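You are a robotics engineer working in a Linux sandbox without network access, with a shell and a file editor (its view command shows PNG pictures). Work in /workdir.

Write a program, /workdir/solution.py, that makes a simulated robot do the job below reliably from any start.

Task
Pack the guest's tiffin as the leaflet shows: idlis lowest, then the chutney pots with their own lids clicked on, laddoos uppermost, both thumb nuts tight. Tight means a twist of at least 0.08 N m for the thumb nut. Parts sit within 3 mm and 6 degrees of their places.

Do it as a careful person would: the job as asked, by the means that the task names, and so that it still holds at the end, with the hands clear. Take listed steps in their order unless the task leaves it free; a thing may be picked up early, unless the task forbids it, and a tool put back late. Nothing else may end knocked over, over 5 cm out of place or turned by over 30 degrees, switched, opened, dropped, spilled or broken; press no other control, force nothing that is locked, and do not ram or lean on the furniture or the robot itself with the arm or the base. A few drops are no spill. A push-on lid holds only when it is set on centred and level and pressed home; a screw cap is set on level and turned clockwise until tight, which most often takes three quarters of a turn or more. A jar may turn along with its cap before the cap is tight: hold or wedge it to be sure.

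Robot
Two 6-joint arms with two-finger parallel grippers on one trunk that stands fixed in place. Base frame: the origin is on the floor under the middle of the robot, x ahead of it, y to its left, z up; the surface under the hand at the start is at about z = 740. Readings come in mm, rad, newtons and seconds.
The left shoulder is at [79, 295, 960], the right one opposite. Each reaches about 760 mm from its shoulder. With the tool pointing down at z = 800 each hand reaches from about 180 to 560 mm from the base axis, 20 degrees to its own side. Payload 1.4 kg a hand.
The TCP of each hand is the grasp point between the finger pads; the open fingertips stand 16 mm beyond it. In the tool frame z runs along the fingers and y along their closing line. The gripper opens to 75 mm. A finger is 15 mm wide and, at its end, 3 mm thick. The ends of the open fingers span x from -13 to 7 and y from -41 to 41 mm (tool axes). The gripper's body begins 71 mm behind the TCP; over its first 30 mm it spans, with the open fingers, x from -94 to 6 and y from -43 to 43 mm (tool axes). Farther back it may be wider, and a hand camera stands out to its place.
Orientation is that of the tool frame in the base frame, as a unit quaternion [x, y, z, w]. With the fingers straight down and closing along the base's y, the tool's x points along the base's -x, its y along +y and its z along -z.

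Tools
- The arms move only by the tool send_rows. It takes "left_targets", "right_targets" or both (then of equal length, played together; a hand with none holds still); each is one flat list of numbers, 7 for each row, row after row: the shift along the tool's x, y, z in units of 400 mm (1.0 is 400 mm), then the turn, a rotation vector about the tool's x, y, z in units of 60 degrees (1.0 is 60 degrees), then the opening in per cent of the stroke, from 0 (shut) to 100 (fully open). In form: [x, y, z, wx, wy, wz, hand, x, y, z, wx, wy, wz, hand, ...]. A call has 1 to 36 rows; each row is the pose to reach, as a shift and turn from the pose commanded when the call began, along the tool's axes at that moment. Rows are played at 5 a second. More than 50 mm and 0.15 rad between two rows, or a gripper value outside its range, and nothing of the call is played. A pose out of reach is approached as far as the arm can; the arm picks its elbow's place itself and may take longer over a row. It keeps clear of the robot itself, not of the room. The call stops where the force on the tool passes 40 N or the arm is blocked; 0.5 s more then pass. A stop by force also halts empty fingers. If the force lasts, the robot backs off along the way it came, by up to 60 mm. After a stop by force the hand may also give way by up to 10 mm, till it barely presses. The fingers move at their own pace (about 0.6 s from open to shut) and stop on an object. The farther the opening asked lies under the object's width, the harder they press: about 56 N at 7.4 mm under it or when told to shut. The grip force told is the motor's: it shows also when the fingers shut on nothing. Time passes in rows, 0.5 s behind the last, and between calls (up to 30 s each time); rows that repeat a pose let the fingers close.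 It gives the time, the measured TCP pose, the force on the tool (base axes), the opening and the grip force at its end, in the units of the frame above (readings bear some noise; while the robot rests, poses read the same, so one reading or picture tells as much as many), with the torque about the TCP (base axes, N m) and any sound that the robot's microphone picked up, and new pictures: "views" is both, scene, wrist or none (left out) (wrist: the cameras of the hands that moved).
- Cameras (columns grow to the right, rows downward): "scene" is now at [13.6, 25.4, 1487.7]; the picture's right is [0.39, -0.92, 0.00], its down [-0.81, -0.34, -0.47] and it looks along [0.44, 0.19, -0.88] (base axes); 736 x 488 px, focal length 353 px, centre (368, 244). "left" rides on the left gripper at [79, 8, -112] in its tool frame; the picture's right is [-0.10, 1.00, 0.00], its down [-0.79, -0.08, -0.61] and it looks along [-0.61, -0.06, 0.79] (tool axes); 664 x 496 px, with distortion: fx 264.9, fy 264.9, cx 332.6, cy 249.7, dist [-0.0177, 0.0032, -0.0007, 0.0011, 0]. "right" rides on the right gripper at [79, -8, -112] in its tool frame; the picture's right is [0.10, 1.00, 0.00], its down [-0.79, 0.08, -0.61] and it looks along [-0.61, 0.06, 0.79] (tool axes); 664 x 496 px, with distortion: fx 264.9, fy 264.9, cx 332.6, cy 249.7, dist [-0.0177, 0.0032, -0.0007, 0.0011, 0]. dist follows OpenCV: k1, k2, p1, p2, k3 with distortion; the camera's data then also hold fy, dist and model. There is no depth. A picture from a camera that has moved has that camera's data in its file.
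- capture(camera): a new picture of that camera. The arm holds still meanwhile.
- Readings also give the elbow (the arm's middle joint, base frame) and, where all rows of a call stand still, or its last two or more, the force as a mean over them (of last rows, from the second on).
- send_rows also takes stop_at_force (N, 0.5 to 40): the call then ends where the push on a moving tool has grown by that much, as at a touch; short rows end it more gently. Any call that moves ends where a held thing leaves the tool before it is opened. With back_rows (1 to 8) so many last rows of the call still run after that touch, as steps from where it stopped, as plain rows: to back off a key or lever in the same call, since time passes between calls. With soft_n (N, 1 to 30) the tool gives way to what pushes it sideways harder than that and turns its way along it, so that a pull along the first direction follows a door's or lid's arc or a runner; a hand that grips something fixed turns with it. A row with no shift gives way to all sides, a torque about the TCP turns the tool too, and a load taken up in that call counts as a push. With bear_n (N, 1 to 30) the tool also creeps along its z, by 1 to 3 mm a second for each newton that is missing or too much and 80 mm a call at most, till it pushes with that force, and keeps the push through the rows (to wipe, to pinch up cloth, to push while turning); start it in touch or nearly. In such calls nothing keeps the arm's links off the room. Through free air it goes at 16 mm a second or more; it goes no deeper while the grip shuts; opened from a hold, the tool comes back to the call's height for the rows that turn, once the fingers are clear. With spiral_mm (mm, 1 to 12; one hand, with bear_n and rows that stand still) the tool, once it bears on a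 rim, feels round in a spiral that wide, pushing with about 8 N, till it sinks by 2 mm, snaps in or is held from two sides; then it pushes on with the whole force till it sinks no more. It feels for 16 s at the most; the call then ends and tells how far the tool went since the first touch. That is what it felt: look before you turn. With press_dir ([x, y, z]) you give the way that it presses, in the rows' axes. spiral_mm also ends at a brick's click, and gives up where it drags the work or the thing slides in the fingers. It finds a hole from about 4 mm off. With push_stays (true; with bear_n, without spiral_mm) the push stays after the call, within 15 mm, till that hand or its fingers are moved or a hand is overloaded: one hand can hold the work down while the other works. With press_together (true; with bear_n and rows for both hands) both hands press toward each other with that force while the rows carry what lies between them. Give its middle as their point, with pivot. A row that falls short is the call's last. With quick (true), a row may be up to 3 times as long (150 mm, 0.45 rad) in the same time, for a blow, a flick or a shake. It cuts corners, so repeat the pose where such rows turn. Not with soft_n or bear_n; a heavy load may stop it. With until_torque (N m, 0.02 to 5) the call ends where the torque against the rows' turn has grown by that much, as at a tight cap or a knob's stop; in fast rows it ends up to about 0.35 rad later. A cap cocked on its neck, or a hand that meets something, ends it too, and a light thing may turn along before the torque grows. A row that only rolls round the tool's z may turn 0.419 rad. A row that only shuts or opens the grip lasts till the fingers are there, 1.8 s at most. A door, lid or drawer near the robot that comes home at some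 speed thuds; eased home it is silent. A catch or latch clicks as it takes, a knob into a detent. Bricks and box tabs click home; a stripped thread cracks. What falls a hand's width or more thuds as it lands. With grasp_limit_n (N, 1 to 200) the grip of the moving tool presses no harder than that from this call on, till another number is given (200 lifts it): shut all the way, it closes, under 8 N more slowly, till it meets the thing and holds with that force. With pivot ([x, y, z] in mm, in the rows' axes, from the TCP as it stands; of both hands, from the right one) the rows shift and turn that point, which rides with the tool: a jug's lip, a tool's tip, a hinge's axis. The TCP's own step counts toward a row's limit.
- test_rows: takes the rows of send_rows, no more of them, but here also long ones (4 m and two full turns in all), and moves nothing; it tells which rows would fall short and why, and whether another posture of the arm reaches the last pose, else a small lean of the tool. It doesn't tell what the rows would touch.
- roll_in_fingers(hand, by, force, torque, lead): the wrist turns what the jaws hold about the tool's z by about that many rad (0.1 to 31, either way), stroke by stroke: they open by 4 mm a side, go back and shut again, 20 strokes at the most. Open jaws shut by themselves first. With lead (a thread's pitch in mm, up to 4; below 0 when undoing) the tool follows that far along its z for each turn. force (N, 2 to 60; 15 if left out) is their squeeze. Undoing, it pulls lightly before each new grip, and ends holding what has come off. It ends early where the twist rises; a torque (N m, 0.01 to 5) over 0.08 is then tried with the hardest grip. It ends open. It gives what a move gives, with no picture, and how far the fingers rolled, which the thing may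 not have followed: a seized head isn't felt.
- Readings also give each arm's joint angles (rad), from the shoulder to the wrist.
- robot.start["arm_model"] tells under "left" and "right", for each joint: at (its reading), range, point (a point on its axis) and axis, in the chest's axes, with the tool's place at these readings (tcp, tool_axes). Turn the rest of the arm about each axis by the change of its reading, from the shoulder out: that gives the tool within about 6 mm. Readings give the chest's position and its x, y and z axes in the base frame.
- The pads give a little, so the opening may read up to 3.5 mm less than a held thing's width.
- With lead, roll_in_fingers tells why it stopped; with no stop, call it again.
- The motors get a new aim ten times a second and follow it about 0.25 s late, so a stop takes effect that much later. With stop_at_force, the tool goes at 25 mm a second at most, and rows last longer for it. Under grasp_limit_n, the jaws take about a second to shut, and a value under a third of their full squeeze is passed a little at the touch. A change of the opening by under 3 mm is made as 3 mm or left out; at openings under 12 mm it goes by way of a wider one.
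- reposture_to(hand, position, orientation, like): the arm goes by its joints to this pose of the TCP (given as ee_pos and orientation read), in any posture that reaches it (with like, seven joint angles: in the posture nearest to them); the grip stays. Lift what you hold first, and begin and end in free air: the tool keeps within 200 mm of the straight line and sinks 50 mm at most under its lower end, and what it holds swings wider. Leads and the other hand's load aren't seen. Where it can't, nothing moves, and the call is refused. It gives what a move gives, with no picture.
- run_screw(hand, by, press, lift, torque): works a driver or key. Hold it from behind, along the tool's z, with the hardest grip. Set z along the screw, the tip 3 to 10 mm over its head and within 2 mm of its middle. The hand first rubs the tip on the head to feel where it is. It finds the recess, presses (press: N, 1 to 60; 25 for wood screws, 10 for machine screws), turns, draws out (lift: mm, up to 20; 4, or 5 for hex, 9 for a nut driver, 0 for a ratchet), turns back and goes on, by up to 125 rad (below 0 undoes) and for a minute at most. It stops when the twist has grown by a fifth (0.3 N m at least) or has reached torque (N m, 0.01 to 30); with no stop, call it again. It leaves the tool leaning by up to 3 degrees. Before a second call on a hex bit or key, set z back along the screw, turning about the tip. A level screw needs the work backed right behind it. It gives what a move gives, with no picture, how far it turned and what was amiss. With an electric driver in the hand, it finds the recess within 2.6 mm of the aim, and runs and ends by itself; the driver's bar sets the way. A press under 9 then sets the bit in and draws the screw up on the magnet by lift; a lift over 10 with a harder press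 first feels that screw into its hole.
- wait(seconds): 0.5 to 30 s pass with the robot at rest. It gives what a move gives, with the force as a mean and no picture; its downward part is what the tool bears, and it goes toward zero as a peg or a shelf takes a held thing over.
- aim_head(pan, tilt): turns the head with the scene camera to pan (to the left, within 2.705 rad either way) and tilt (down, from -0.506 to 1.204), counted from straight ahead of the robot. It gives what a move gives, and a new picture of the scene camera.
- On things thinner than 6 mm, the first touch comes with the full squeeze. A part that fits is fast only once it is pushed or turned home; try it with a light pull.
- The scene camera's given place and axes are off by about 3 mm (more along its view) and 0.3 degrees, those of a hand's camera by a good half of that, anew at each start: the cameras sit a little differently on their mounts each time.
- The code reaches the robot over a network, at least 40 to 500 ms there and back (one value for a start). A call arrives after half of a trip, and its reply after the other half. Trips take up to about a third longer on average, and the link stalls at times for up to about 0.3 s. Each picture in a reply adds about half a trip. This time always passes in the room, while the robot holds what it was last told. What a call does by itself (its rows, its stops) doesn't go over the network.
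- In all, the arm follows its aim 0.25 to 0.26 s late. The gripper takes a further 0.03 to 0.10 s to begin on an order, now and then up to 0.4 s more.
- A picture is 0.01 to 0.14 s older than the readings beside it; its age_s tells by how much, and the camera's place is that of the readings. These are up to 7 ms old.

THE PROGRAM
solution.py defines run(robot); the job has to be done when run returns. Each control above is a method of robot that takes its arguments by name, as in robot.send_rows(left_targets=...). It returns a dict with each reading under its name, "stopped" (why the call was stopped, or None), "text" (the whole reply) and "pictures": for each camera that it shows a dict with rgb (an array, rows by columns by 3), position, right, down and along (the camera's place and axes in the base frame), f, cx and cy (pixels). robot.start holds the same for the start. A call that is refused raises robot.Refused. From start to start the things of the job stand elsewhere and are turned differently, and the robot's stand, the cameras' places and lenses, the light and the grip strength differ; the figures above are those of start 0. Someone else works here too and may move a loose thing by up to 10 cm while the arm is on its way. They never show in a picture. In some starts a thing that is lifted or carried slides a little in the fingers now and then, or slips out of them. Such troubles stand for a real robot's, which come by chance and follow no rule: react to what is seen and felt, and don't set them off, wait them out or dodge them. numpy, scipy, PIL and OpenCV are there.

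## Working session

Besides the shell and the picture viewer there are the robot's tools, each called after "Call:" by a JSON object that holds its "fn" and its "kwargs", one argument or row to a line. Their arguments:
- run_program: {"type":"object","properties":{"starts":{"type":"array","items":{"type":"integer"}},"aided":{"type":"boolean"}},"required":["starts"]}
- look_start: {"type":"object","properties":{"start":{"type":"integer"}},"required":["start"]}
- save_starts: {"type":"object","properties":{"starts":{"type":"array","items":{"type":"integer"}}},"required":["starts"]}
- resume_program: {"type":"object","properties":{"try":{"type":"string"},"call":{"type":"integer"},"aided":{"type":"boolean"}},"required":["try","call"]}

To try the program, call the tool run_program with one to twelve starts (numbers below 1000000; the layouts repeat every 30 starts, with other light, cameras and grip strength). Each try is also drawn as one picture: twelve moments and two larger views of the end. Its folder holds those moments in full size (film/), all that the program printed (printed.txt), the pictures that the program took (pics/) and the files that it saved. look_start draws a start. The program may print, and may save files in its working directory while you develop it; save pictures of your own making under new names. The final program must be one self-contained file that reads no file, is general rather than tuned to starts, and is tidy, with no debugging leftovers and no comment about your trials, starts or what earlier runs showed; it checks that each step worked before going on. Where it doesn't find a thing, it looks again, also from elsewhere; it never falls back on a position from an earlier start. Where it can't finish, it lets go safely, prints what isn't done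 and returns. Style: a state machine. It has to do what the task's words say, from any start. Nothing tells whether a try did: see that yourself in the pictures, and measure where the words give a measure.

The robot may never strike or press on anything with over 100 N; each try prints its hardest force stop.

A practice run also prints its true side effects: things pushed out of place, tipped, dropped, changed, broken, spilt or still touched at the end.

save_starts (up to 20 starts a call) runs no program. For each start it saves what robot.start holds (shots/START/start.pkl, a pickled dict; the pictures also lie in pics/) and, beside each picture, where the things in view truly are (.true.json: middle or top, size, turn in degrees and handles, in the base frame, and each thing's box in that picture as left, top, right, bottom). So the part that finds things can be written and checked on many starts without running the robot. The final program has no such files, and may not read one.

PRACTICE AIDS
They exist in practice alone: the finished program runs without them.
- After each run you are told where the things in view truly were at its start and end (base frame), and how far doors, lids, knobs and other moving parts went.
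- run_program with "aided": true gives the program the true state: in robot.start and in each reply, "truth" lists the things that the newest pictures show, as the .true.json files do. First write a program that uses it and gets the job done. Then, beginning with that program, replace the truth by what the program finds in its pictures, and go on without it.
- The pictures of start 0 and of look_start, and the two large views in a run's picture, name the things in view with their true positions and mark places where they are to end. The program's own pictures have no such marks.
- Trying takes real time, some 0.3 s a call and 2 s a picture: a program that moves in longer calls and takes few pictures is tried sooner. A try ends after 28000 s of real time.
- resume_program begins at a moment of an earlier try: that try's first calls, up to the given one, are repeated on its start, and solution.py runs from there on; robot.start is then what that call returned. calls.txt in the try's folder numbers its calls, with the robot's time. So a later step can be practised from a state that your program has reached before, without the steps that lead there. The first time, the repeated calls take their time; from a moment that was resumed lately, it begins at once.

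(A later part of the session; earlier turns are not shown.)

```bash
cd /workdir && cat src/08_arm.py src/09_skills.py
```

```text
# ------------------------------------------------------------------ moving

class Setback(Exception):
    """A step did not go as planned."""


class Arm(Hand):
    """Moves one hand to true poses, and keeps the estimate up to date while it does."""

    MOST_ROWS = 36
    STRAY_PACE = 0.014      # rad a row: the readings cannot follow a faster change of the elbow's error
    USUAL_LAG = spread(0.4, 0.4, 2.0, 2.2)
    STIFFNESS = np.array([80, 80, 80, 10, 10, 10]) * 1e3    # of the joints, N mm per rad

    def __init__(self, robot, world, side):
        super().__init__(world, robot.start, side)
        self.robot, self.reply = robot, robot.start
        self.command = self.chain.tool
        self.opening = STROKE
        self.load = None
        self.parked = False

    def pose(self):
        return self.tool.pose()

    def take(self, reply):
        self.reply = reply
        self.read(reply)
        if reply["stopped"] or "out of reach" in reply["text"]:
            self.command = self.linkage.reading
        return reply

    def play(self, commands, opening=None, **options):
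        """Sends commanded poses as rows, up to the first stop."""
        self.parked = False
        self.opening = self.opening if opening is None else float(np.clip(opening, 0, STROKE))
        path = [self.command]
        for command in commands:
            twist = twist_between(path[-1], command)
            count = int(max(norm(twist[3:]) / 45, norm(twist[:3]) / 0.14)) + 1
            path += [blend(path[-1], command, (k + 1) / count) for k in range(count)]
        for first in range(1, len(path), self.MOST_ROWS):
            rows, origin = [], inverse(self.command)
            for self.command in path[first:first + self.MOST_ROWS]:
                step = origin @ self.command
                rows += [*step[:3, 3] / 400, *rotvec(step[:3, :3]) / (60 * DEG), 100 * self.opening / STROKE]
            reply = self.take(self.robot.send_rows(**{self.side + "_targets": [float(v) for v in rows]}, **options))
            if reply["stopped"]:
                break
        return self.reply

    def reading_for(self, true):
        return self.linkage.reading_for(true @ inverse(self.tool.local))

    def lag(self):
        """How far the command is ahead of the tool, beyond what the load calls for."""
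        return twist_between(self.burdened(self.linkage.reading), self.command)

    def travel(self, legs, stride=28.0, lead=np.zeros(6), **options):
        """Follows legs of true poses, easing in and out of each, with the command ahead by the twist `lead`."""
        commands = []
        for leg in legs:
            steps = np.array([twist_between(a, b) for a, b in itertools.pairwise(leg)])
            way = np.r_[0, np.cumsum(np.max([norm(steps[:, 3:]), 300 * norm(steps[:, :3]),
                                             stride * np.abs(np.diff(self.linkage.straying(leg))) / self.STRAY_PACE], axis=0))]
            if way[-1] < 0.5:
                continue
            count = int(way[-1] / stride + 2.5)
            speeds = np.minimum(np.minimum(np.arange(count), np.arange(count)[::-1]) + 1, 3)
            for station in np.interp(np.cumsum(speeds) / speeds.sum() * way[-1], way, np.arange(len(leg))):
                index = min(int(station), len(leg) - 2)
                true = nudged(leg[index], steps[index] * (station - index))
                commands.append(nudged(self.burdened(self.reading_for(true)), lead))
        return self.play(commands + commands[-1:], **options) if commands else self.reply

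    def slide(self, goal, stride=6.0, **options):
        """Goes straight and slowly to a pose nearby."""
        lead = np.clip(0.5 * self.lag(), -self.USUAL_LAG, self.USUAL_LAG)
        lead[5] = np.clip(goal[2, 3] - self.pose()[2, 3], -self.USUAL_LAG[5], self.USUAL_LAG[5])
        return self.travel([straight(self.pose(), goal, 10.0)], stride, lead, **options)

    def miss(self, goal, marks):
        """How far points on the tool lie from where they would at the goal, sideways counting most."""
        return norm((carry(self.pose(), marks) - carry(goal, marks)) * [1, 1, 0.5]).max()

    def settle(self, goal, marks, tolerance=0.5, tries=5):
        """Works off the lag of the soft joints, unless something holds the hand back."""
        for _ in range(tries):
            if self.miss(goal, marks) < tolerance or self.lag()[3:] @ unit(goal[:3, 3] - self.pose()[:3, 3]) > 9:
                break
            twist = 0.7 * twist_between(self.pose(), goal)
            twist *= min(1.0, 6.0 / max(norm(twist[3:]), 100 * norm(twist[:3])))
            self.play([nudged(self.command, twist * share) for share in (0.5, 1.0, 1.0)])
        return self.miss(goal, marks)

    def jiggle(self, radius):
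        """Circles the load, bearing down a little, so that it drops into what it has caught on."""
        middle = shifted(self.command, -1.5 * UP)
        self.play([shifted(middle, radius * heading(a * DEG)) for a in range(0, 361, 30)] + [middle, middle])

    def shape(self):
        return Shape(self, max(self.width, self.opening), self.load)

    def go(self, goal):
        """Goes to a pose by a way that is clear of everything."""
        legs = plan_route(self, Clutter(self.world), self.pose(), goal, self.shape())
        if legs is None:
            raise Setback("no clear way for the %s hand" % self.side)
        if self.travel(legs)["stopped"]:
            raise Setback("the %s hand was stopped: %s" % (self.side, self.reply["stopped"]))

    def set_fingers(self, opening, force=200, rows=2):
        return self.play([self.command] * rows, opening, grasp_limit_n=force)

    def bearing(self, start, force, point):
        """The command that makes the soft joints bear down on a point of the tool where `start` holds them."""
        q = self.chain.solve(start)
        if np.isnan(q).any():
            return start
        _, points, axes = self.chain.frames(q)
        moments = np.sum(np.cross(carry(start, point) - points, -force * UP) * axes, axis=1)
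        return self.chain.forward(q + moments / self.STIFFNESS)

    def burdened(self, command, share=1.0):
        """The same for holding up the load."""
        if self.load is None:
            return command
        return self.bearing(command, -share * GRIPS[self.load.kind].weight, self.load.local[:3, 3])

    def look(self, least=SURE):
        """Takes a picture and learns from it; gives the things that it shows."""
        picture = self.picture(self.play([self.command], views="wrist"))
        found = self.world.follow(picture, self.camera)
        if self.calibrated:
            found.update(self.world.discover(picture, self.camera, self.world.unaccounted(), least))
        for tin in [thing for thing in found if thing.kind is TIN and isinstance(thing.parent, Thing)]:
            found.update(self.world.rummage(picture, self.camera, tin))
        return found

    def inspect(self, thing, *tried):
        """Looks down on a thing from close above, if need be from three sides; tells whether it was seen."""
        tried, middle = list(tried), self.world.tin_around(thing) or thing
        while len(tried) < 3:
            view = plan_view_of(self, Clutter(self.world), carry(middle.pose(), thing.kind.height * UP), tried)
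            if view is not None:
                self.go(view)
            if thing in self.look():
                return True
            tried.append(self.pose())
        return False

    def rise(self):
        """Goes straight up until the hand and its load are clear of all around them."""
        clutter, shape = Clutter(self.world), self.shape()
        ways = np.array([shifted(self.pose(), height * UP) for height in range(20, 220, 20)])
        ways = ways[np.cumprod(np.isfinite(strain(self, ways[None]))) > 0]
        if len(ways):
            self.slide(next((T for T in ways[1:] if clutter.gap_at(T, shape) > 15), ways[-1]), 10)

    def lower_and_open(self):
        """Lets the load go on whatever is under it."""
        self.slide(shifted(self.pose(), (TABLE_Z - self.load.pose()[2, 3]) * UP), stop_at_force=8)
        self.load = None
        self.set_fingers(self.width + 10, rows=3)
        self.rise()

    def park(self):
        """Goes high up, out of the other arm's way and the head's view."""
        if not self.parked:
            self.go(pose(tool_axes(0, 80 * DEG), self.chain.base * [1, 1, 0] + [330, 0, 1270]))
            self.parked = True


# ------------------------------------------------------------------ handling

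FINGERTIPS = np.array([[0, 20, 10.0], [0, -20, 10.0]])
# Height of the underside of a part's holes above its foot.
HOLES_AT = {TIN: EAR_TOP - 3, LID: LID_TOP - 3, HANDLE: 0.0}
TIGHT = 0.15    # N m
# Where a hole is sought, in turn, if it is not where it seems: along the line of sight, across it, and turned (degrees).
PROBES = ((0, 0, 0), (1.6, 0, 0), (-1.6, 0, 0), (0.8, 1.4, 1), (-0.8, -1.4, -1), (-0.8, 1.4, -1), (0.8, -1.4, 1),
          (3.2, 0, 0), (-3.2, 0, 0))


def marks_of(kind):
    """Two points of a part that tell how well it lies."""
    x = ROD_X if kind.skin is None else 0.0
    return np.array([[x, 0, HOLES_AT.get(kind, 0.0)], [-x, 0, HOLES_AT.get(kind, 0.0)]])


class Worker(Arm):
    """What one hand can do with the parts.  Goals are functions, as every picture moves them a little."""

    def sight(self, thing):
        """Makes sure that a thing is still where the hand is heading."""
        before = thing.pose()
        if thing not in self.look() and thing.loose and thing.exposed > 0.45:
            thing.doubted = True
            raise Setback("the %s is not to be seen" % thing.kind.name)
        moved = twist_between(before, thing.pose())
        if norm(moved[3:]) > 10 or (thing.kind.skin is None and norm(moved[:3]) > 10 * DEG):
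            raise Setback("the %s has moved" % thing.kind.name)

    def grips(self, kind):
        width = GRIPS[kind].width
        return max(0.5 * width, width - 9, 1.8) < self.width < width + 6

    def load_marks(self):
        return carry(self.load.local, marks_of(self.load.kind))

    def pick(self, thing, grasp):
        kind, grip, packed = thing.kind, GRIPS[thing.kind], not thing.loose

        def goal(back):
            tool = thing.pose() @ grasp
            return shifted(tool, back * (UP if packed else -tool[:3, 2]))

        self.set_fingers(grip.width + (SNUG if packed else grip.gap), rows=1)
        self.go(hover_over(thing.pose() @ grasp, not packed))
        self.sight(thing)
        near = kind.height - grip.height + grip.depth + 4
        self.slide(goal(near), 10)
        self.sight(thing)
        self.settle(goal(near), FINGERTIPS, 2.0)
        self.slide(goal(0))
        if self.settle(goal(0), FINGERTIPS, 1.0 if packed else 1.5) > 3:
            raise Setback("the fingers do not get down to the %s" % kind.name)
        self.set_fingers(0, grip.force, 3)
        if not self.grips(kind):
            raise Setback("the fingers missed the %s" % kind.name)
        in_hand = inverse(self.pose()) @ thing.pose()
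        thing.pinch = carry(in_hand, pinch_of(kind, grasp)) * [1, 0, 1]
        self.load = thing
        thing.reset(self.tool, shifted(in_hand, thing.pinch - carry(in_hand, pinch_of(kind, grasp))), np.zeros(6))
        thing.loosen(spread(2.5, 4.0, 1.0, 1.2) if kind.skin is None else spread(0.8, 0, 0.8, 1.0), thing.pinch)
        self.play([self.burdened(self.command, share) for share in (0.5, 1.0)])
        self.slide(shifted(self.pose(), 14 * UP))
        self.watch()
        if packed:
            self.rise()

    def watch(self, sliding=1.0):
        """Measures how the load sits in the fingers; gives all that was seen."""
        thing = self.load
        if not self.grips(thing.kind):
            raise Setback("the %s has slipped out" % thing.kind.name)
        thing.jolt(0.2 * sliding)
        for frame in self.world.of_kind(FRAME):
            frame.jolt(0.04)
        return self.look()

    def bring_over(self, base, target):
        """Carries the load over the pose target() on a base; gives the tool's pose for each height above that."""
        thing, clutter = self.load, Clutter(self.world)
        placed = plan_place(self, clutter, thing.kind, target(), thing.local)[1]
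        if placed is None:
            raise Setback("the %s cannot be put in as it is held" % thing.kind.name)
        variant, planned = inverse(target()) @ placed, target()

        def goal(height):
            return shifted(target() @ variant @ inverse(thing.local), height * UP)

        self.go(goal(rise_over(clutter, planned)))
        seen, tiffin = self.watch(2.0), self.world.tiffin()
        if base and not set(tiffin) & set(seen) and not set(tiffin) & set(self.watch()):
            tiffin[0].doubted = True
            raise Setback("the tiffin is not to be seen")
        if norm(target()[:3, 3] - planned[:3, 3]) > 10:
            return self.bring_over(base, target)
        return goal

    def probing(self, goal, ahead, across, turn):
        """A goal that is a little off, as seen from the camera."""
        def aim(height):
            tool = goal(height)
            foot = carry(tool, self.load.local[:3, 3])
            sight = unit((foot - carry(tool, self.camera.local[:3, 3])) * [1, 1, 0])
            R = rot_z(turn * DEG)
            return pose(R, foot - R @ foot + ahead * sight + across * np.cross(UP, sight)) @ tool
        return aim

    def line_up(self, goal, height, tolerance):
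        """Brings the load exactly over its place."""
        if self.slide(goal(height + 1), 10)["stopped"] or self.miss(goal(height), FINGERTIPS) > 10:
            raise Setback("something is in the way of the %s" % self.load.kind.name)
        for _ in range(3):
            self.watch(0.4)
            if self.miss(goal(height), self.load_marks()) < 1.3 * tolerance:
                return
            self.settle(goal(height), self.load_marks(), tolerance, 3)

    def height_over(self, target):
        """How far the highest mark of the load still is above its place."""
        marks = marks_of(self.load.kind)
        return (carry(self.load.pose(), marks) - carry(target(), marks))[:, 2].max()

    def let_go(self, base, wider):
        """Opens the fingers and rises clear."""
        self.play([self.burdened(self.command, share) for share in (-0.5, -1.0)])
        thing, self.load = self.load, None
        grip = GRIPS[thing.kind]
        self.set_fingers(max(self.width, grip.width) + wider, rows=3)
        thing.put_on(base)
        self.slide(shifted(self.pose(), (thing.kind.height - grip.height + grip.depth + 12) * UP))

    def set_down(self, base, target):
        """Puts the load on the table or into a tin."""
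        over, grip = self.bring_over(base, target), GRIPS[self.load.kind]
        inward = unit((base.pose() - target())[:3, 3] * [1, 1, 0]) if base else np.zeros(3)

        def goal(height):
            return shifted(over(height), np.clip(height / 10, grip.short, 2.5) * inward)

        for height in (92, 44, 6) if base else (12,):
            if height + 8 < self.height_over(target):
                self.line_up(goal, height, 1.2 if height > 10 and base else 0.8 if base else 2.5)
        idlis = Clutter(self.world, [thing for thing in self.world.things if thing.kind is not IDLI or thing.loose])
        last = next((height for height in range(3) if idlis.gap_at(goal(height), Shape(self, grip.width + SNUG), 0) > 4.5), 3)
        last *= base is not None        # an idli that the fingers brush on opening slips away to the wall
        self.slide(goal(last))
        self.settle(goal(last - 0.3), self.load_marks(), 0.8 if base else 2.0, 3)
        if base and self.height_over(target) > grip.early + last + 4:
            raise Setback("something is in the way of the %s" % self.load.kind.name)
        self.let_go(base, SNUG if base else 12)

    def thread(self, frame, target):
        """Lowers the load with its holes over the rods."""
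        thing = self.load
        over = self.bring_over(frame, target)
        entry = carry(frame.pose(), ROD_TOP * UP)[2] - carry(target(), marks_of(thing.kind))[:, 2].mean()
        within = entry - 12
        for attempt, probe in enumerate(PROBES[:1] + PROBES):
            goal = self.probing(over, *probe)
            self.line_up(goal, entry + 4, 0.5)
            self.slide(goal(within), 2.5)
            seen = thing in self.watch()
            if self.height_over(target) < entry - 5:
                break
            if attempt % 3 == 0 and not seen:
                self.measure_aside(goal(entry + 25))
        else:
            raise Setback("the %s does not go onto the rods" % thing.kind.name)
        for height in np.linspace(within, 4, 2 + int(within / 60))[1:] if within > 10 else []:
            self.slide(goal(height), 8)
            self.watch()
        self.slide(goal(-1), 3)
        self.watch()
        for radius in (3, 5, 7):
            if self.height_over(target) > 2.5 and not thing.doubted:
                self.jiggle(radius)
                self.watch()
        self.let_go(frame, 10)

    def measure_aside(self, over):
        """Holds the load over the bare table for a moment, where steel shows well."""
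        self.slide(over, 10)
        aside = plan_backdrop(self, self.world, over)
        if aside is not None:
            self.go(aside)
            self.watch(3.0)
            self.go(over)

    def snap_on(self, pot, target):
        """Sets a lid on its pot and presses it home."""
        goal = self.bring_over(pot, target)
        for height in (30, 10):
            self.line_up(goal, height, 0.6)
        self.slide(goal(-1), 2)
        self.settle(goal(0), self.load_marks(), 0.8, 2)
        self.set_fingers(0, 28)
        start, foot = self.command, self.load_marks()[0]
        for low, high in itertools.pairwise((0, 13, 18, 23, 28, 33)):
            reply = self.play([self.bearing(start, force, foot) for force in [*np.linspace(low, high, 7)[1:], high]])
            if "snap" in reply["text"] or reply["stopped"]:
                break
        if not reply["stopped"]:
            self.play([self.bearing(start, force, foot) for force in np.linspace(high, 0, 7)])
        if "snap" not in reply["text"]:
            self.slide(goal(35))
            raise Setback("the %s does not click on" % self.load.kind.name)
        cap = self.load
        self.let_go(pot, 5)
        self.world.join(pot, cap)

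    def start_nut(self, frame, target):
        """Sets a nut on the end of its rod, where it sinks to the first turn of the thread."""
        over, self.load.turns = self.bring_over(frame, target), 0.0
        misses = []     # the heights at which it has met the rod's end tell that better than the pictures do
        for probe in PROBES + PROBES[:3]:
            goal = self.probing(over, *probe)
            self.line_up(goal, NUT_SINKS + 4, 0.5)
            self.slide(goal(-3), 2)
            for radius in (0, 3):
                if radius:
                    self.jiggle(radius)
                self.watch(0.4)
                height = self.height_over(target)
                if height < max([0.1 * NUT_SINKS, *(miss - 0.7 * NUT_SINKS for miss in misses)]):
                    self.settle(goal(min(height, -0.5)), self.load_marks(), 0.8, 2)
                    return self.let_go(frame, NUT_PLAY)
            misses.append(min(height, NUT_SINKS + 1))
        raise Setback("the nut does not go onto its rod")

    def screw(self, nut, stroke):
        """Turns a nut, stroke by stroke, until it is tight; false if it spins without taking on its thread."""
        def poses():
            return [shifted(tool, nut.pose()[:3, 3]) for tool in stroke]

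        self.set_fingers(GRIPS[NUT].width + NUT_PLAY, rows=1)
        self.go(shifted(poses()[0], 45 * UP))
        self.find_tiffin(nut)
        self.slide(shifted(poses()[0], 14 * UP), 10)
        self.settle(shifted(poses()[0], 14 * UP), FINGERTIPS, 1.5, 3)
        self.slide(poses()[0])
        stops = 0
        while nut.turns < NUT_TURNS + 3.5:
            self.look()
            self.settle(poses()[0], FINGERTIPS, 1.2, 2)
            turned, stopped = self.twist(nut, poses())
            stops = stops + 1 if stopped else 0
            if stopped and stops > 1 and nut.turns > NUT_TURNS - 1.5:
                break
            if stops > 4 or (turned < 5 * DEG and not stopped):
                raise Setback("the nut is stuck above its seat")
            self.travel([[self.pose(), *poses()[min(round(turned / (10 * DEG)), len(stroke) - 1)::-1]]], 40)
        self.slide(shifted(self.pose(), 35 * UP))
        return stops > 1

    def twist(self, nut, poses):
        """Makes one stroke; gives its angle, and whether it ended because the twist rose to TIGHT."""
        self.set_fingers(0, 24 if nut.turns < NUT_TURNS + 1 else 45)
        if not self.grips(NUT):
            raise Setback("the fingers missed the nut")
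        start = yaw_of(self.pose())
        stopped = self.travel([poses], 40, until_torque=TIGHT)["stopped"]
        turned = wrap(start - yaw_of(self.pose()) - 2.8) + 2.8
        self.set_fingers(GRIPS[NUT].width + NUT_PLAY)
        nut.turns += turned / (2 * np.pi)
        nut.local = shifted(nut.local, -np.clip(nut.local[2, 3] - NUT_SEAT, 0, LEAD * abs(turned) / (2 * np.pi)) * UP)
        nut.belief.loosen(nut, spread(0, 0, 0, 0.1))
        nut.parent.jolt(0.3)
        return turned, "torque" in (stopped or "")

    def find_tiffin(self, nut):
        """Makes sure that the tiffin still stands where the hand is heading."""
        before, tiffin = nut.pose(), self.world.tiffin()
        if not {nut, *tiffin} & set(self.look()):
            tiffin[0].doubted = True
            raise Setback("the tiffin is not to be seen")
        if norm(nut.pose()[:3, 3] - before[:3, 3]) > 10:
            raise Setback("the tiffin has moved")

    def drag(self, thing, tool, shift):
        """Draws a flat thing over the table with the shut fingertips."""
        def goal(height):
            return shifted(thing.pose() @ tool, height * UP)

        self.set_fingers(0, 10)
        self.go(goal(35))
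        self.sight(thing)
        self.slide(goal(5))
        self.settle(goal(5), [SHUT_TIP], 1.5)
        self.slide(goal(0), 2)
        lag, start = twist_between(self.reading_for(goal(0)), self.command), goal(0)
        shares = np.r_[0, 0, 0, np.linspace(0, 1, 20), 1, 1]
        forces = np.r_[3, 6, np.full(22, 8), 0]
        self.play([self.bearing(nudged(self.reading_for(shifted(start, share * shift)), lag), force, SHUT_TIP)
                   for share, force in zip(shares, forces)])
        thing.local = shifted(thing.local, shift)
        thing.jolt(2.0)
        self.slide(shifted(self.pose(), 40 * UP))
        self.look()
```

```bash
cd /workdir && cat src/10_job.py; cat dev/hooks.py dev/x6.py dev/x4.py dev/mk.sh
```

```text
# ------------------------------------------------------------------ the job

PATIENCE = 8        # setbacks that one step may take, and as many detours
DETOUR_COST = 6.0   # of setting a thing down on the way to take it better


@dataclass(eq=False)
class Step:
    """One picture of the leaflet: a part goes to `place`, in the axes of the part that `base` brought."""
    kind: Kind
    base: "Step" = None
    place: np.ndarray = None
    thing: Thing = None
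    done: bool = False
    setbacks: int = 0
    detours: int = 0
    retakes: int = 0

    @property
    def inside(self):
        return self.base is not None and self.base.kind is TIN

    def target(self):
        return self.place if self.base is None else self.base.thing.pose() @ self.place

    def astray(self):
        """Whether the part lies off its place, by a measure that grows milder each time it is taken up again."""
        off = self.thing.local[:3, 3] - self.place[:3, 3]
        if self.kind in (HANDLE, NUT):      # these are either on the rods, or far off
            marks = marks_of(self.kind)
            return off[2] > 4 or norm(carry(self.thing.local, marks) - carry(self.place, marks)).max() > 8
        allowed = (2.3 if self.inside else 2.8) + 0.3 * self.retakes
        return max(norm(off[:2]), abs(off[2])) > allowed or (self.kind.skin is None and tilt_of(self.thing.local) > 3 * DEG)


def leaflet():
    steps = [frame := Step(FRAME)]

    def add(kind, base, z, radius=0.0, degrees=0):
        steps.append(Step(kind, base, pose(np.eye(3), radius * heading(degrees * DEG) + z * UP)))
        return steps[-1]

    tin = add(TIN, frame, TIN_SEAT)
    for degrees in (210, 330, 90):
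        add(IDLI, tin, TIN_FLOOR, IDLI_RING, degrees)
    tin = add(TIN, frame, TIN_SEAT + TIN_PITCH)
    pots = [add(kind, tin, TIN_FLOOR, POT_RING, degrees) for kind, degrees in zip(POTS, (90, 270))]
    for kind, pot in zip(CAPS, pots):
        add(kind, pot, CAP_SEAT)
    tin = add(TIN, frame, TIN_SEAT + 2 * TIN_PITCH)
    for degrees in (45, 135, 225, 315):
        add(LADDOO, tin, TIN_FLOOR, LADDOO_RING, degrees)
    add(LID, frame, TIN_SEAT + 3 * TIN_PITCH)
    add(HANDLE, frame, NUT_SEAT - STRIP_TOP)
    for degrees in (0, 180):
        add(NUT, frame, ROD_TOP - NUT_SINKS, ROD_X, degrees)
    return steps


@dataclass
class Move:
    """Bringing one thing to a step's place, or else to a spot on the table."""
    arm: Worker
    thing: Thing
    grasp: np.ndarray
    spot: np.ndarray = None


HEAD_VIEWS = ((0.55, 0.95), (-0.15, 1.0))
# x, y, yaw and pitch (degrees) from which each hand looks over its side of the table.
OVERVIEWS = {"left": ((400, 330, 0, 12), (380, 420, 25, 16), (330, 300, 75, 8), (330, 250, -80, 8), (400, 60, -35, 24)),
             "right": ((400, -200, 10, 12), (340, -260, -70, 8), (330, -200, 95, 8), (400, -20, 35, 24), (300, -80, 20, 0))}


class Job:
    """The state machine.  Each state is a method that does its work and returns the next state.

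    survey -> choose -> fetch -> put_in -> check -> choose ... -> tighten -> finish
    choose may also lead to search, to drag, or by fetch to set_aside; a setback leads to recover.
    """

    def __init__(self, robot):
        self.robot, self.world = robot, World()
        self.arms = [Worker(robot, self.world, side) for side in SIDES]
        self.head = Head(self.world)
        self.steps = leaflet()
        first, second = self.steps[-2:]
        self.loose_nuts = [first, second, first]    # the first is tried once more when both bear
        self.arm = self.move = None

    @property
    def step(self):
        return next((step for step in self.steps if not step.done), next(iter(self.loose_nuts), None))

    def run(self):
        state = self.survey
        while state is not None:
            state = self.attempt(state)

    def attempt(self, state):
        try:
            return state()
        except Exception as setback:
            print("Setback:", setback)
            step = self.step or self.steps[-1]
            step.setbacks += 1
            return self.recover if step.setbacks < PATIENCE + 3 else self.finish

    def use(self, arm):
        """Gets the other hand out of the way."""
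        for self.arm in self.arms:
            if self.arm is not arm:
                self.arm.park()
        self.arm = arm
        return arm

    def look_from_head(self, least=SURE):
        self.use(None)
        for pan, tilt in HEAD_VIEWS:
            picture = self.head.picture(self.robot.aim_head(pan=pan, tilt=tilt))
            self.world.follow(picture, self.head.camera)
            self.world.discover(picture, self.head.camera, self.world.unaccounted(), least)
            yield picture

    def look_from_hand(self, arm, least=SURE):
        for x, y, yaw, pitch in OVERVIEWS[arm.side]:
            view = pose(tool_axes(yaw * DEG, pitch * DEG), [x, y, 960])
            if Clutter(self.world).gap_at(view, arm.shape()) > 10:
                self.use(arm).go(view)
                yield arm.look(least)

    def supply(self):
        """The things that could serve the present step."""
        if self.step.thing in self.world.things:
            return [self.step.thing]
        used = [step.thing for step in self.steps if step.done]
        spare = [thing for thing in self.world.of_kind(self.step.kind) if thing not in used]
        return [thing for thing in spare if not thing.loose] or [thing for thing in spare if not thing.doubted]

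    def ready(self):
        """Whether it is known where the frame and a part for the present step are."""
        return self.supply() and self.steps[0].thing not in self.world.unaccounted()

    def plan(self, things, place, spot=None):
        """Picks the best hand, thing and grasp for filling a place, if there is any; gives each hand's plan."""
        plans = sorted((Transfer(arm, self.world, things, place) for arm in self.arms),
                       key=lambda plan: plan.cost + 0.5 * plan.hand.parked)
        self.move = plans[0].thing and Move(plans[0].hand, plans[0].thing, plans[0].grasp, spot)
        return plans

    def put_aside(self, things, *reaches):
        """Plans to bring one of these things to a free spot in reach of a group of hands; the first groups are better."""
        self.step.detours += 1
        thing = things[0]
        for hands in reaches:
            for spot in plan_aside(self.world, hands, thing, self.steps[0].place):
                if self.plan(things, spot, spot)[0].cost < 15:
                    return self.fetch
        cost, tool, spot, arm = min(((*plan_drag(arm, self.world, thing), arm) for arm in self.arms), key=lambda plan: plan[0])
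        if tool is None:
            thing.failed_grasps.clear()
            if thing.loose and thing.kind is not FRAME:
                self.world.lose(thing)
            raise Setback("neither hand can take the %s" % thing.kind.name)
        self.move = Move(arm, thing, tool, spot)
        return self.drag

    # -------------------------------------------------------------- states

    def survey(self):
        """Finds the parts and the room, and calibrates both hands against them."""
        for arm in self.arms:
            arm.find_fingers(Picture(self.robot.start["pictures"][arm.side]))
        for picture in self.look_from_head():
            self.world.room.take_in(picture, self.head.camera.pose())
        self.world.room.work_out(self.world.things)
        for arm in self.arms[::-1]:
            list(self.look_from_hand(arm))
        self.world.room.work_out(self.world.things)
        return self.search if self.world.unaccounted() else self.choose

    def search(self):
        """Looks again, and from elsewhere, for what is missing."""
        for least in (SURE, TRUSTED):
            for _ in itertools.chain(self.look_from_head(least), *(self.look_from_hand(arm, least) for arm in self.arms)):
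                if not self.world.unaccounted():
                    return self.choose
            for thing in self.world.of_kind(self.step.kind):
                if thing.doubted and thing.loose and not self.ready():
                    self.world.lose(thing)
        if self.ready():
            return self.choose
        self.step.setbacks += 2
        raise Setback("the %s is nowhere to be seen" % self.step.kind.name)

    def choose(self):
        """Plans the next move."""
        step, self.move = self.step, None
        if step is None or max(step.setbacks, step.detours) >= PATIENCE:
            return self.finish
        if step.done:
            return self.tighten
        if not self.ready():
            return self.search
        if step.kind is FRAME:
            step.thing = self.supply()[0]
            step.place, in_the_way = plan_stand(self.world, self.arms, step.thing)
            if in_the_way:
                return self.put_aside(in_the_way[:1], self.arms, self.arms[:1], self.arms[1:])
            if np.allclose(step.place[:3, 3], step.thing.pose()[:3, 3]):
                step.thing.align_with(step.place)
                step.done = True
                return self.choose
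        plans = self.plan(self.supply(), step.target())
        if self.move and (plans[0].cost < DETOUR_COST or step.detours > 1 or not self.move.thing.loose):
            return self.fetch
        handiest = min(plans, key=Transfer.ideal_cost)
        if self.move and plans[0].cost < handiest.ideal_cost() + DETOUR_COST:
            return self.fetch
        return self.put_aside(self.supply(), [handiest.hand], self.arms)

    def drag(self):
        move = self.move
        self.use(move.arm).drag(move.thing, move.grasp, move.spot[:3, 3] - move.thing.pose()[:3, 3])
        return self.choose

    def fetch(self):
        move = self.move
        move.thing.failed_grasps.append((move.arm, move.thing.pose() @ move.grasp))
        self.use(move.arm).pick(move.thing, move.grasp)
        move.thing.failed_grasps.clear()
        return self.put_in if move.spot is None else self.set_aside

    def set_aside(self):
        self.arm.set_down(None, lambda: self.move.spot)
        self.arm.look()
        return self.choose

    def put_in(self):
        step, arm = self.step, self.arm
        base = step.base and step.base.thing
        if step.kind in HOLES_AT:
            arm.thread(base, step.target)
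        elif step.kind in CAPS:
            arm.snap_on(base, step.target)
            step.done, step.base.done = True, False     # the pot is looked at anew, as pressing may have shifted it
        elif step.kind is NUT:
            arm.start_nut(base, step.target)
        else:
            arm.set_down(base, step.target)
        step.thing = self.move.thing
        return self.check

    def check(self):
        """Looks whether the part rests at its place, and those beside it still at theirs; any other is taken up again."""
        step, arm = self.step, self.arm
        seen = step.thing in arm.look()
        arm.rise()
        mates = [other for other in self.steps if other.done and other.inside and other.base is step.base]
        for mate in mates:
            mate.thing.put_on(mate.base.thing)
        seen |= arm.inspect(step.thing)
        if not seen and step.thing.exposed > 0.5 and step.kind not in (FRAME, HANDLE):
            self.world.lose(step.thing)
            raise Setback("the %s is not where it was put" % step.kind.name)
        if step.kind.skin is None:
            step.thing.align_with(step.place)
        step.done = True
        judged = mates + [step] * (seen and step.base is not None)
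        if any(other.astray() for other in judged):
            arm.inspect(step.thing, arm.pose())
        for other in judged:
            if other.astray():
                print("Setback: the %s does not sit right" % other.kind.name)
                other.done, other.retakes, other.setbacks = False, other.retakes + 1, other.setbacks + 1
        if step.done and step.base is not None and not step.inside:
            step.thing.seat(step.place)
        return self.choose

    def tighten(self):
        step = self.step
        seat = step.target()[:3, 3] + (NUT_SEAT - step.place[2, 3]) * UP
        stroke, arm = max(((plan_stroke(arm, Clutter(self.world, [step.thing]), seat), arm) for arm in self.arms),
                          key=lambda plan: len(plan[0]))
        if len(stroke) < 3:
            raise Setback("neither hand has room to turn the nut")
        if not self.use(arm).screw(step.thing, stroke):
            step.done = False
            raise Setback("the nut does not take on its thread")
        self.loose_nuts.remove(step)
        return self.choose

    def recover(self):
        """Gets the hand free, and finds out how things stand."""
        arm = self.arm
        if arm is None:
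            return self.choose
        if arm.load is not None and arm.grips(arm.load.kind):
            arm.rise()
            arm.watch(3.0)
            spots = plan_aside(self.world, [arm], arm.load, self.steps[0].place)
            self.move = Move(arm, arm.load, None, spots[self.step.setbacks % len(spots)])
            return self.set_aside
        if arm.load is not None:
            self.world.lose(arm.load)
            arm.load = None
        arm.set_fingers(arm.width + 5 if arm.opening < arm.width - 1 else arm.opening)
        arm.rise()
        arm.look()
        if self.step.inside and self.step.thing in self.world.things and not self.step.thing.loose:
            self.step.thing.jolt(0.6)
            return self.check
        if self.move and self.move.thing in self.world.things:
            arm.inspect(self.move.thing)
        for tin in [step.thing for step in self.steps if step.kind is TIN and step.done][-1:]:
            if self.world.missing:
                arm.inspect(tin)
        return self.search if self.world.unaccounted() else self.choose

    def finish(self):
        """Lets go of everything, clears the hands away and tells what is not done."""
        for arm in self.arms:
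            try:
                if arm.load is not None and arm.grips(arm.load.kind):
                    arm.lower_and_open()
                arm.park()
            except Exception as setback:
                print("Setback:", setback)
        for step in self.steps:
            if not step.done:
                print("Not done: putting in the", step.kind.name)
        for _ in set(self.loose_nuts):
            print("Not done: tightening a thumb nut")


def run(robot):
    Job(robot).run()
# ---- dev hooks: overlays on each look, truth comparisons, saved states
DEV=dict(robot=None,job=None,tag=''); T0=time.time()
LAYOUTS={0: [457, 213], 1: [508, 150], 2: [467, 232], 3: [435, 156], 4: [458, 129], 5: [468, 86], 6: [480, 104], 7: [468, 173], 8: [478, 124], 9: [564, 114], 10: [527, 169], 11: [475, 99], 12: [475, 140], 13: [398, 170], 14: [460, 140], 15: [444, 85], 16: [415, 172], 17: [524, 80], 18: [377, 207], 19: [460, 124], 20: [474, 154], 21: [491, 67], 22: [487, 2], 23: [552, 132], 24: [375, 240], 25: [425, 240], 26: [503, 164], 27: [505, 156], 28: [534, -5], 29: [488, 124]}
def layout(robot):
    f=[t for t in robot.start.get('truth',[]) if t['name']=='tiffin frame']
    return min(LAYOUTS,key=lambda s:norm(np.array(LAYOUTS[s])-f[0]['centre'][:2])) if f else None
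def skip(job,*kinds):
    job.steps[:]=[s for s in job.steps if s.kind not in kinds]
_follow=World.follow
LOOKS={}
def follow(self,picture,camera,*a,**k):
    import io
    room,self.room=self.room,None; b=io.BytesIO(); _P(b).dump((self,camera,picture.white,DEV.get('width'))); self.room=room; open('raw/%04d.look'%DEV['robot'].n,'wb').write(b.getvalue())
    f=_follow(self,picture,camera,*a,**k); DEV['last']=(picture,camera,f); return f
World.follow=follow
def cmp(th):
    c=carry(th.pose(),[0,0,th.kind.height/2]); T=[t for t in DEV['robot'].truth if th.kind in (NAMES.get(t['name']),CLOSED.get(NAMES.get(t['name'])))]
    if not T: return ''
    t=min(T,key=lambda t:norm(c-t['centre']))
    return '' if norm(c-t['centre'])>30 else ' | truth %s yaw %d tilt %d z %s'%(np.array(t['centre']),t['yaw'],t['tilt'],t['foot_top_z'])
_look=Arm.look
def look(self,*a,**k):
    before=self.load.local if self.load else None; DEV['width']=self.width
    f=_look(self,*a,**k); p,cam,_=DEV['last']; n=self.robot.n
    overlay(p,cam,self.world.things,'o_%04d_%s.jpg'%(n,DEV['tag']),f)
    job=DEV['job']; th=self.load or (job.move.thing if job.move else None); o=''
    if th:
        o=' %s %s %s'%(th.kind.name,'%.2f/%.2f'%(f[th].support,f[th].seen) if th in f else 'UNSEEN',show(th.pose()))+cmp(th)
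        if self.load: t=twist_between(before,th.local); o+=' inhand '+str(np.r_[t[:3]/DEG,t[3:]].round(1))
    d=[t.kind.name for t in self.world.things if t.doubted and t.loose]
    print('  #%d look %d%s'%(n,len(f),o),*(['doubted',d] if d else []))
    return f
Arm.look=look
_settle=Arm.settle
def settle(self,goal,marks,*a,**k):
    m=self.miss(goal,marks); n=self.robot.n; r=_settle(self,goal,marks,*a,**k); print('    settle %.1f -> %.1f (%d)'%(m,r,self.robot.n-n)); return r
Arm.settle=settle
_sf=Arm.set_fingers
def set_fingers(self,opening,*a,**k):
    r=_sf(self,opening,*a,**k); print('    #%d fingers %.1f -> %.1f  F %.1f'%(self.robot.n,opening,self.width,r[self.side+'_grip_force'])); return r
Arm.set_fingers=set_fingers
_astray=Step.astray
def astray(self):
    print('   RESULT' if self is DEV.get('step') else '   mate',self.kind.name,show(self.thing.local),'off',twist_between(self.place,self.thing.local)[3:].round(1)); return _astray(self)
Step.astray=astray
_twist=Worker.twist
def twist(self,nut,poses):
    t,s=_twist(self,nut,poses); print('    stroke %.0f %s turns %.2f z %.1f'%(t/DEG,s,nut.turns,nut.local[2,3]-NUT_SEAT)); return t,s
Worker.twist=twist
_probing=Worker.probing
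def probing(self,goal,*p):
    if any(p): print('    probe',p)
    return _probing(self,goal,*p)
Worker.probing=probing
_attempt=Job.attempt
def attempt(self,state):
    def traced():
        try: return state()
        except Setback: raise
        except Exception: print('Error',traceback.format_exc()); raise
    DEV['step']=self.step.base if self.step and self.step.kind in CAPS else self.step
    return _attempt(self,traced)
Job.attempt=attempt
def dev_run(robot,job,state,stop=lambda job,name:False):
    DEV.update(robot=robot,job=job)
    try:
        while state is not None:
            name=state.__name__; st=job.step; k=job.steps.index(st) if st else 99; DEV['tag']='%d%s'%(k,name); t0=time.process_time()
            if name in ('choose',): save_state(robot,job,DEV['tag'])
            if stop(job,name): break
            print('#%d == %s step %d %s'%(robot.n,name,k,st and st.kind.name))
            state=job.attempt(state)
            if name=='choose' and job.move and state in (job.fetch,job.drag): m=job.move; print('   plan',m.arm.side,m.thing.kind.name,show(m.thing.pose()),'pitch %.0f'%(pitch_of(m.grasp)/DEG),'to',show(m.spot if m.spot is not None else job.step.target()),'%.1fs'%(time.process_time()-t0))
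    except Exception:
        print(traceback.format_exc())
    finally:
        robot.save(); print('END clock',robot.log[-1][2].get('clock'),'cpu %.0f'%time.process_time(),'real %.0f'%(time.time()-T0))
def resume(robot,path):
    robot=Logged(robot); job=load_state(robot,path)
    return robot,job
def run(robot):
    robot=Logged(robot); job=Job(robot); dev_run(robot,job,job.survey)
def run(robot):
    robot=Logged(robot); job=Job(robot); count=[0]
    def stop(job,name):
        count[0]+=name=='recover'
        return count[0]>9 or robot.log[-1][2].get('clock',0)>3400
    dev_run(robot,job,job.survey,stop)
def find_state(robot):
    clock=robot.start['clock']; tcp=np.array(robot.start['left_ee_pos']); best=[]
    for run,call in RESUME:
        r=pickle.load(open(f'/workdir/runs/{run}/log.pkl','rb'))
        try: first=int(open(f'/workdir/runs/{run}/first.txt').read())
        except OSError: first=0
        r=r[call-first][2]; best.append((abs(r['clock']-clock)/3+norm(tcp-r['left_ee_pos'])+norm(np.array(robot.start['right_ee_pos'])-r['right_ee_pos']),run,call))
    _,run,call=min(best); open('first.txt','w').write(str(call))
    return resume(robot,glob.glob(f'/workdir/runs/{run}/state_{call:04d}*')[0])
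RESUME=[('021_start7',25),('021_start0',25)]
def run(robot):
    robot,job=find_state(robot); DEV.update(robot=robot,job=job)
    try:
        for arm in job.arms:
            job.use(arm); sw=(-25 if arm.side=='left' else 25)*DEG
            def at(r): return pose(tool_axes(sw,10*DEG),arm.chain.base*[1,1,0]+r*heading(sw)+1000*UP)
            rs=np.arange(300,600,0.5); b=arm.chain.solve(np.array([at(r) for r in rs]))[:,2]-0.24
            def P(bend): return at(rs[np.nanargmin(abs(b-bend))])
            arm.go(P(1.3)); arm.look()
            def visit(bend,rows,pics):
                s=arm.command; arm.play([blend(s,P(bend),(k+1)/rows) for k in range(rows)],views='wrist')
                for k in range(pics): arm.play([arm.command],views='wrist')
                print(robot.n,arm.side,bend)
            visit(1.3,2,1)
            for bend in (1.1,0.9,0.75,0.6,0.5,0.4,0.3,0.2): visit(bend,3,2)
            visit(0.9,3,4); visit(0.3,3,4); visit(0.9,20,2); visit(0.3,20,2); visit(0.6,3,3); visit(1.3,3,3)
    except Exception: print(traceback.format_exc())
    robot.save()
#!/bin/bash
# mk.sh extra...: solution.py = src modules + harness + hooks + extra
cd /workdir; cat src/*.py dev/harness.py dev/hooks.py "$@" > solution.py; python3 -m py_compile solution.py
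```

```bash
cd /workdir && export OMP_NUM_THREADS=1 && cat dev/smoke.py | head -70; grep -n "green pot\|Setback\|search\|END" runs/029_start87/out.txt | head -30; sed -n 1,30p runs/029_start87/out.txt | cut -c1-200
```

```text
# whole state machine on an ideal robot without pictures: catches crashes and planning dead ends
import sys,traceback,os
from dry30 import *
class Fake:
    class Refused(Exception): pass
    def __init__(s,job): s.job=job; s.clock=0; s.T={a.side:a.chain.tool for a in job.arms}; s.w={a.side:75. for a in job.arms}; s.n=0
    def send_rows(s,**k):
        side='left' if 'left_targets' in k else 'right'; arm=[a for a in s.job.arms if a.side==side][0]
        rows=np.array(k[side+'_targets']).reshape(-1,7); assert len(rows)<=36; o=s.T[side]; last=o; stopped=None; s.n+=1
        for r in rows:
            T=o@pose(rot(r[3:6]*60*DEG),r[:3]*400); t=twist_between(last,T); assert norm(t[3:])<50 and norm(t[:3])<0.15,(t,); last=T
            if np.isnan(arm.chain.solve(T)).any(): print('OUT OF REACH',T[:3,3]); break
            s.T[side]=T
        s.clock+=0.2*len(rows)+0.5+0.4
        if 'until_torque' in k and s.job.step.thing.turns>6.1: s.T[side]=blend(o,last,0.1); stopped='the torque grew by the amount asked'
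        w=rows[-1,6]*.75
        if w<1:
            th=arm.load or (s.job.move.thing if s.job.move else s.job.step.thing); w=GRIPS[th.kind].width if s.state!='drag' else 0
        s.w[side]=w; T=s.T[side]; q=np.zeros(7); q[Chain.MOVING]=arm.chain.solve(T)
        return {'stopped':stopped,'text':'heard: snap',side+'_orientation':Rotation.from_matrix(T[:3,:3]).as_quat(),side+'_ee_pos':T[:3,3],side+'_width':w,side+'_joint angles':q}
def look(self,least=0):
    self.play([self.command]); return {t:None for t in self.world.things}
Arm.look=look
_put=Thing.put_on
def put_on(self,base):
    _put(self,base)
    if base is not None and self.kind.skin is None: self.local=self.local.copy(); self.local[2,3]=job.step.place[2,3]
Thing.put_on=put_on
def complete(job):
    w=job.world
    for th in list(w.missing):
        th.local=pose(np.eye(3),[0,0,th.kind.floor]); th.local=plan_aside(w,job.arms[1:],th,pose(np.eye(3),[330,-40,740]))[0]; w.missing.remove(th); w.things.append(th); print('added',th.kind.name)
for s in sys.argv[1:]:
    job=made(int(s)); complete(job); r=Fake(job); job.robot=r
    for a in job.arms: a.robot=r
    state=job.choose; o=[]; t0=time.time()
    while state:
        r.state=state.__name__; st=job.step
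        def traced(state=state):
            try: return state()
            except Setback: raise
            except Exception: traceback.print_exc(); raise
        if r.state not in('choose','check','fetch'): print(r.state,st and st.kind.name,'%.0f'%r.clock,end='; ',flush=True)
        if r.state=='search': break
        state=job.attempt(traced)
    print('\nstart',s,'clock %.0f calls %d cpu %.0f'%(r.clock,r.n,time.time()-t0))
12:#25 == search step 0 frame
24:   plan left green pot lid [313.5 -54.8 739.8] yaw -0.2 tilt 0.0 pitch 0 to [325. 210. 740.] yaw 0.0 tilt 0.0 1.4s
27:  #53 look 7 green pot lid 0.92/1.00 [313.4 -54.7 739.9] yaw -0.2 tilt 0.0
28:  #55 look 6 green pot lid 0.98/1.00 [313.3 -54.7 739.8] yaw -0.2 tilt 0.0
32:  #60 look 6 green pot lid 1.00/0.65 [313.4 -54.9 753.2] yaw -0.3 tilt 0.2 inhand [ 0.1 -0.   0.  -0.4 -0.1 -0.3]
34:  #62 look 8 green pot lid 1.00/0.65 [325.2 209.4 772.6] yaw -0.1 tilt 0.2 inhand [-0.  -0.1 -0.  -0.  -0.  -0. ]
35:  #64 look 8 green pot lid 1.00/0.65 [325.2 209.4 753.3] yaw -0.1 tilt 0.2 inhand [ 0.1 -0.1  0.  -0.1 -0.   0.1]
38:  #69 look 7 green pot lid 0.98/1.00 [324.6 209.5 740. ] yaw -0.1 tilt 0.0
188:Setback: the idli does not sit right
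222:Setback: the idli does not sit right
235:Setback: the idli has slipped out
240:#350 == search step 4 idli
261:Setback: the idli is nowhere to be seen
266:#403 == search step 4 idli
287:Setback: the idli is nowhere to be seen
292:#456 == search step 4 idli
313:Setback: the idli is nowhere to be seen
317:Not done: putting in the green pot
319:Not done: putting in the green pot lid
332:END clock 1188.6 cpu 176 real 2408
#0 == survey step 0 frame
  #6 look 10
  #8 look 5
  #10 look 13
  #12 look 9
  #14 look 13
  #17 look 9
  #19 look 4
  #21 look 5
  #23 look 12
  #25 look 11
#25 == search step 0 frame
  #30 look 10
  #32 look 4
  #34 look 5
  #36 look 12
  #38 look 11
  #41 look 10
  #43 look 5
  #45 look 13
  #47 look 9
  #49 look 13
#49 == choose step 0 frame
   plan left green pot lid [313.5 -54.8 739.8] yaw -0.2 tilt 0.0 pitch 0 to [325. 210. 740.] yaw 0.0 tilt 0.0 1.4s
#49 == fetch step 0 frame
    #51 fingers 54.0 -> 54.0  F 0.0
  #53 look 7 green pot lid 0.92/1.00 [313.4 -54.7 739.9] yaw -0.2 tilt 0.0
  #55 look 6 green pot lid 0.98/1.00 [313.3 -54.7 739.8] yaw -0.2 tilt 0.0
    settle 1.6 -> 1.6 (0)
    settle 1.2 -> 1.2 (0)
```

```bash
cd /workdir && cat dev/harness.py | head -80; cat dev/st.py; cat dev/x7.py dev/x8.py | head -60
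```

```text
# ---- dev harness: logging, overlays, saved states
import pickle, copyreg, glob, os, time, traceback
np.set_printoptions(precision=2, suppress=True, linewidth=170)
NAMES={'tiffin frame':FRAME,'tiffin tin':TIN,'tiffin lid':LID,'tiffin handle':HANDLE,'small idli':IDLI,'laddoo':LADDOO,'thumb nut':NUT,'green chutney pot':POTS[0],'red chutney pot':POTS[1],'green pot lid':CAPS[0],'red pot lid':CAPS[1]}
os.makedirs('raw',exist_ok=True)
def keep(rgb,name): cv2.imwrite(name,np.asarray(rgb)); return name
class Logged:
    def __init__(self, robot):
        self._r=robot; self.start=robot.start; self.Refused=robot.Refused; self.log=[('start',{},robot.start)]; self.n=0; self.truth=robot.start.get('truth',[])
    def __getattr__(self, name):
        f=getattr(self._r,name)
        def call(**kw):
            self.n+=1
            r=f(**kw); self.log.append((name,kw,dict(r,pictures={k:dict(p,rgb=keep(p['rgb'],'raw/%04d_%s.png'%(self.n,k))) for k,p in r.get('pictures',{}).items()})))
            if r.get('pictures') and 'truth' in r: self.truth=r['truth']
            if r.get('stopped'): print('   #%d STOP'%self.n,r['stopped'])
            for line in r['text'].split('\n'):
                if 'sound' in line or 'heard' in line or 'out of reach' in line: print('   #%d'%self.n,line)
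            return r
        return call
    def save(self):
        for n,k,r in self.log:
            for p in r.get('pictures',{}).values():
                if isinstance(p['rgb'],np.ndarray): p['rgb']=cv2.imencode('.png',p['rgb'])[1].tobytes()
        pickle.dump(self.log,open('log.pkl','wb'))
def overlay(p,cam,things,name,found={},scale=2):
    im=cv2.resize(np.clip(p.rgb*130/np.percentile(p.rgb,70),0,255).astype(np.uint8),None,fx=scale,fy=scale,interpolation=cv2.INTER_CUBIC)
    for t in things:
        Z=t.seen_from(cam)[0]
        if Z[2,3]<40: continue
        P,uv,n=contour(p,t.kind,Z); uv=uv[p.shows(uv)]
        if t.kind is FRAME: uv=np.vstack([uv,p.project(carry(Z,both_ends(arc(ROD_X,ROD_TOP,2.2,spacing=1.5))[:,:3]))])
        for a in uv: cv2.circle(im,tuple(((a+.5)*scale*16).astype(int)-8),10,(255,255,0) if t in found else (255,0,0),-1,cv2.LINE_AA,4)
    cv2.imwrite(name,im[:,:,::-1],[cv2.IMWRITE_JPEG_QUALITY,90])
def show(T):
    return '%s yaw %.1f tilt %.1f'%(np.round(T[:3,3],1),yaw_of(T)/DEG,tilt_of(T)/DEG)
class _P(pickle.Pickler):
    def persistent_id(self,o):
        if isinstance(o,Kind): return ('kind',o.name)
        if isinstance(o,Logged): return ('robot',)
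        if isinstance(o,type) and globals().get(o.__name__) is o and o.__module__==World.__module__: return ('class',o.__name__)
def save_state(robot,state,tag):
    with open('state_%04d_%s.pkl'%(robot.n,tag),'wb') as f: _P(f).dump(state)
def load_state(robot,path):
    class U(pickle.Unpickler):
        def persistent_load(self,k):
            return robot if k[0]=='robot' else globals()[k[1]] if k[0]=='class' else {q.name:q for q in [*KINDS,*CLOSED.values()]}[k[1]]
    robot.n=int(os.path.basename(path).split('_')[1])
    return U(open(path,'rb')).load()

import builtins
_out=open('out.txt','w',buffering=1)
def print(*a,**k): builtins.print(*a,**k,file=_out)
import sys,time,io,pickle,glob; sys.path.insert(0,'/workdir/dev')
from relook import *
def state(run,call): return U(open(glob.glob(f'/workdir/runs/{run}/state_{call:04d}*')[0],'rb')).load()
def show(T): return '%s yaw %.0f tilt %.0f'%(np.round(T[:3,3],1),yaw_of(T)/DEG,tilt_of(T)/DEG)
MAXREC=3
def run(robot):
    robot=Logged(robot); job=Job(robot); count=[0]; L=layout(robot)
    mode='late' if L in (20,14,19,22,0,7) else 'food' if L in (1,10,23,26) else 'pots'
    print('layout',L,mode)
    if mode=='late': skip(job,IDLI,LADDOO,*POTS,*CAPS)
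    if mode=='food': skip(job,*POTS,*CAPS)
    if mode=='pots': skip(job,IDLI,LADDOO)
    def stop(job,name):
        count[0]+=name=='recover'
        if job.step and name=='choose' and job.step.kind is {'food':LID,'pots':HANDLE}.get(mode): return True
        return count[0]>MAXREC or (name=='search' and job.step.setbacks>2) or robot.n>750
    dev_run(robot,job,job.survey,stop)
def run(robot):
    robot=Logged(robot); job=Job(robot); count=[0]
    def stop(job,name):
        count[0]+=name=='recover'
        return count[0]>1 or name in ('fetch','drag')
    dev_run(robot,job,job.survey,stop)
```

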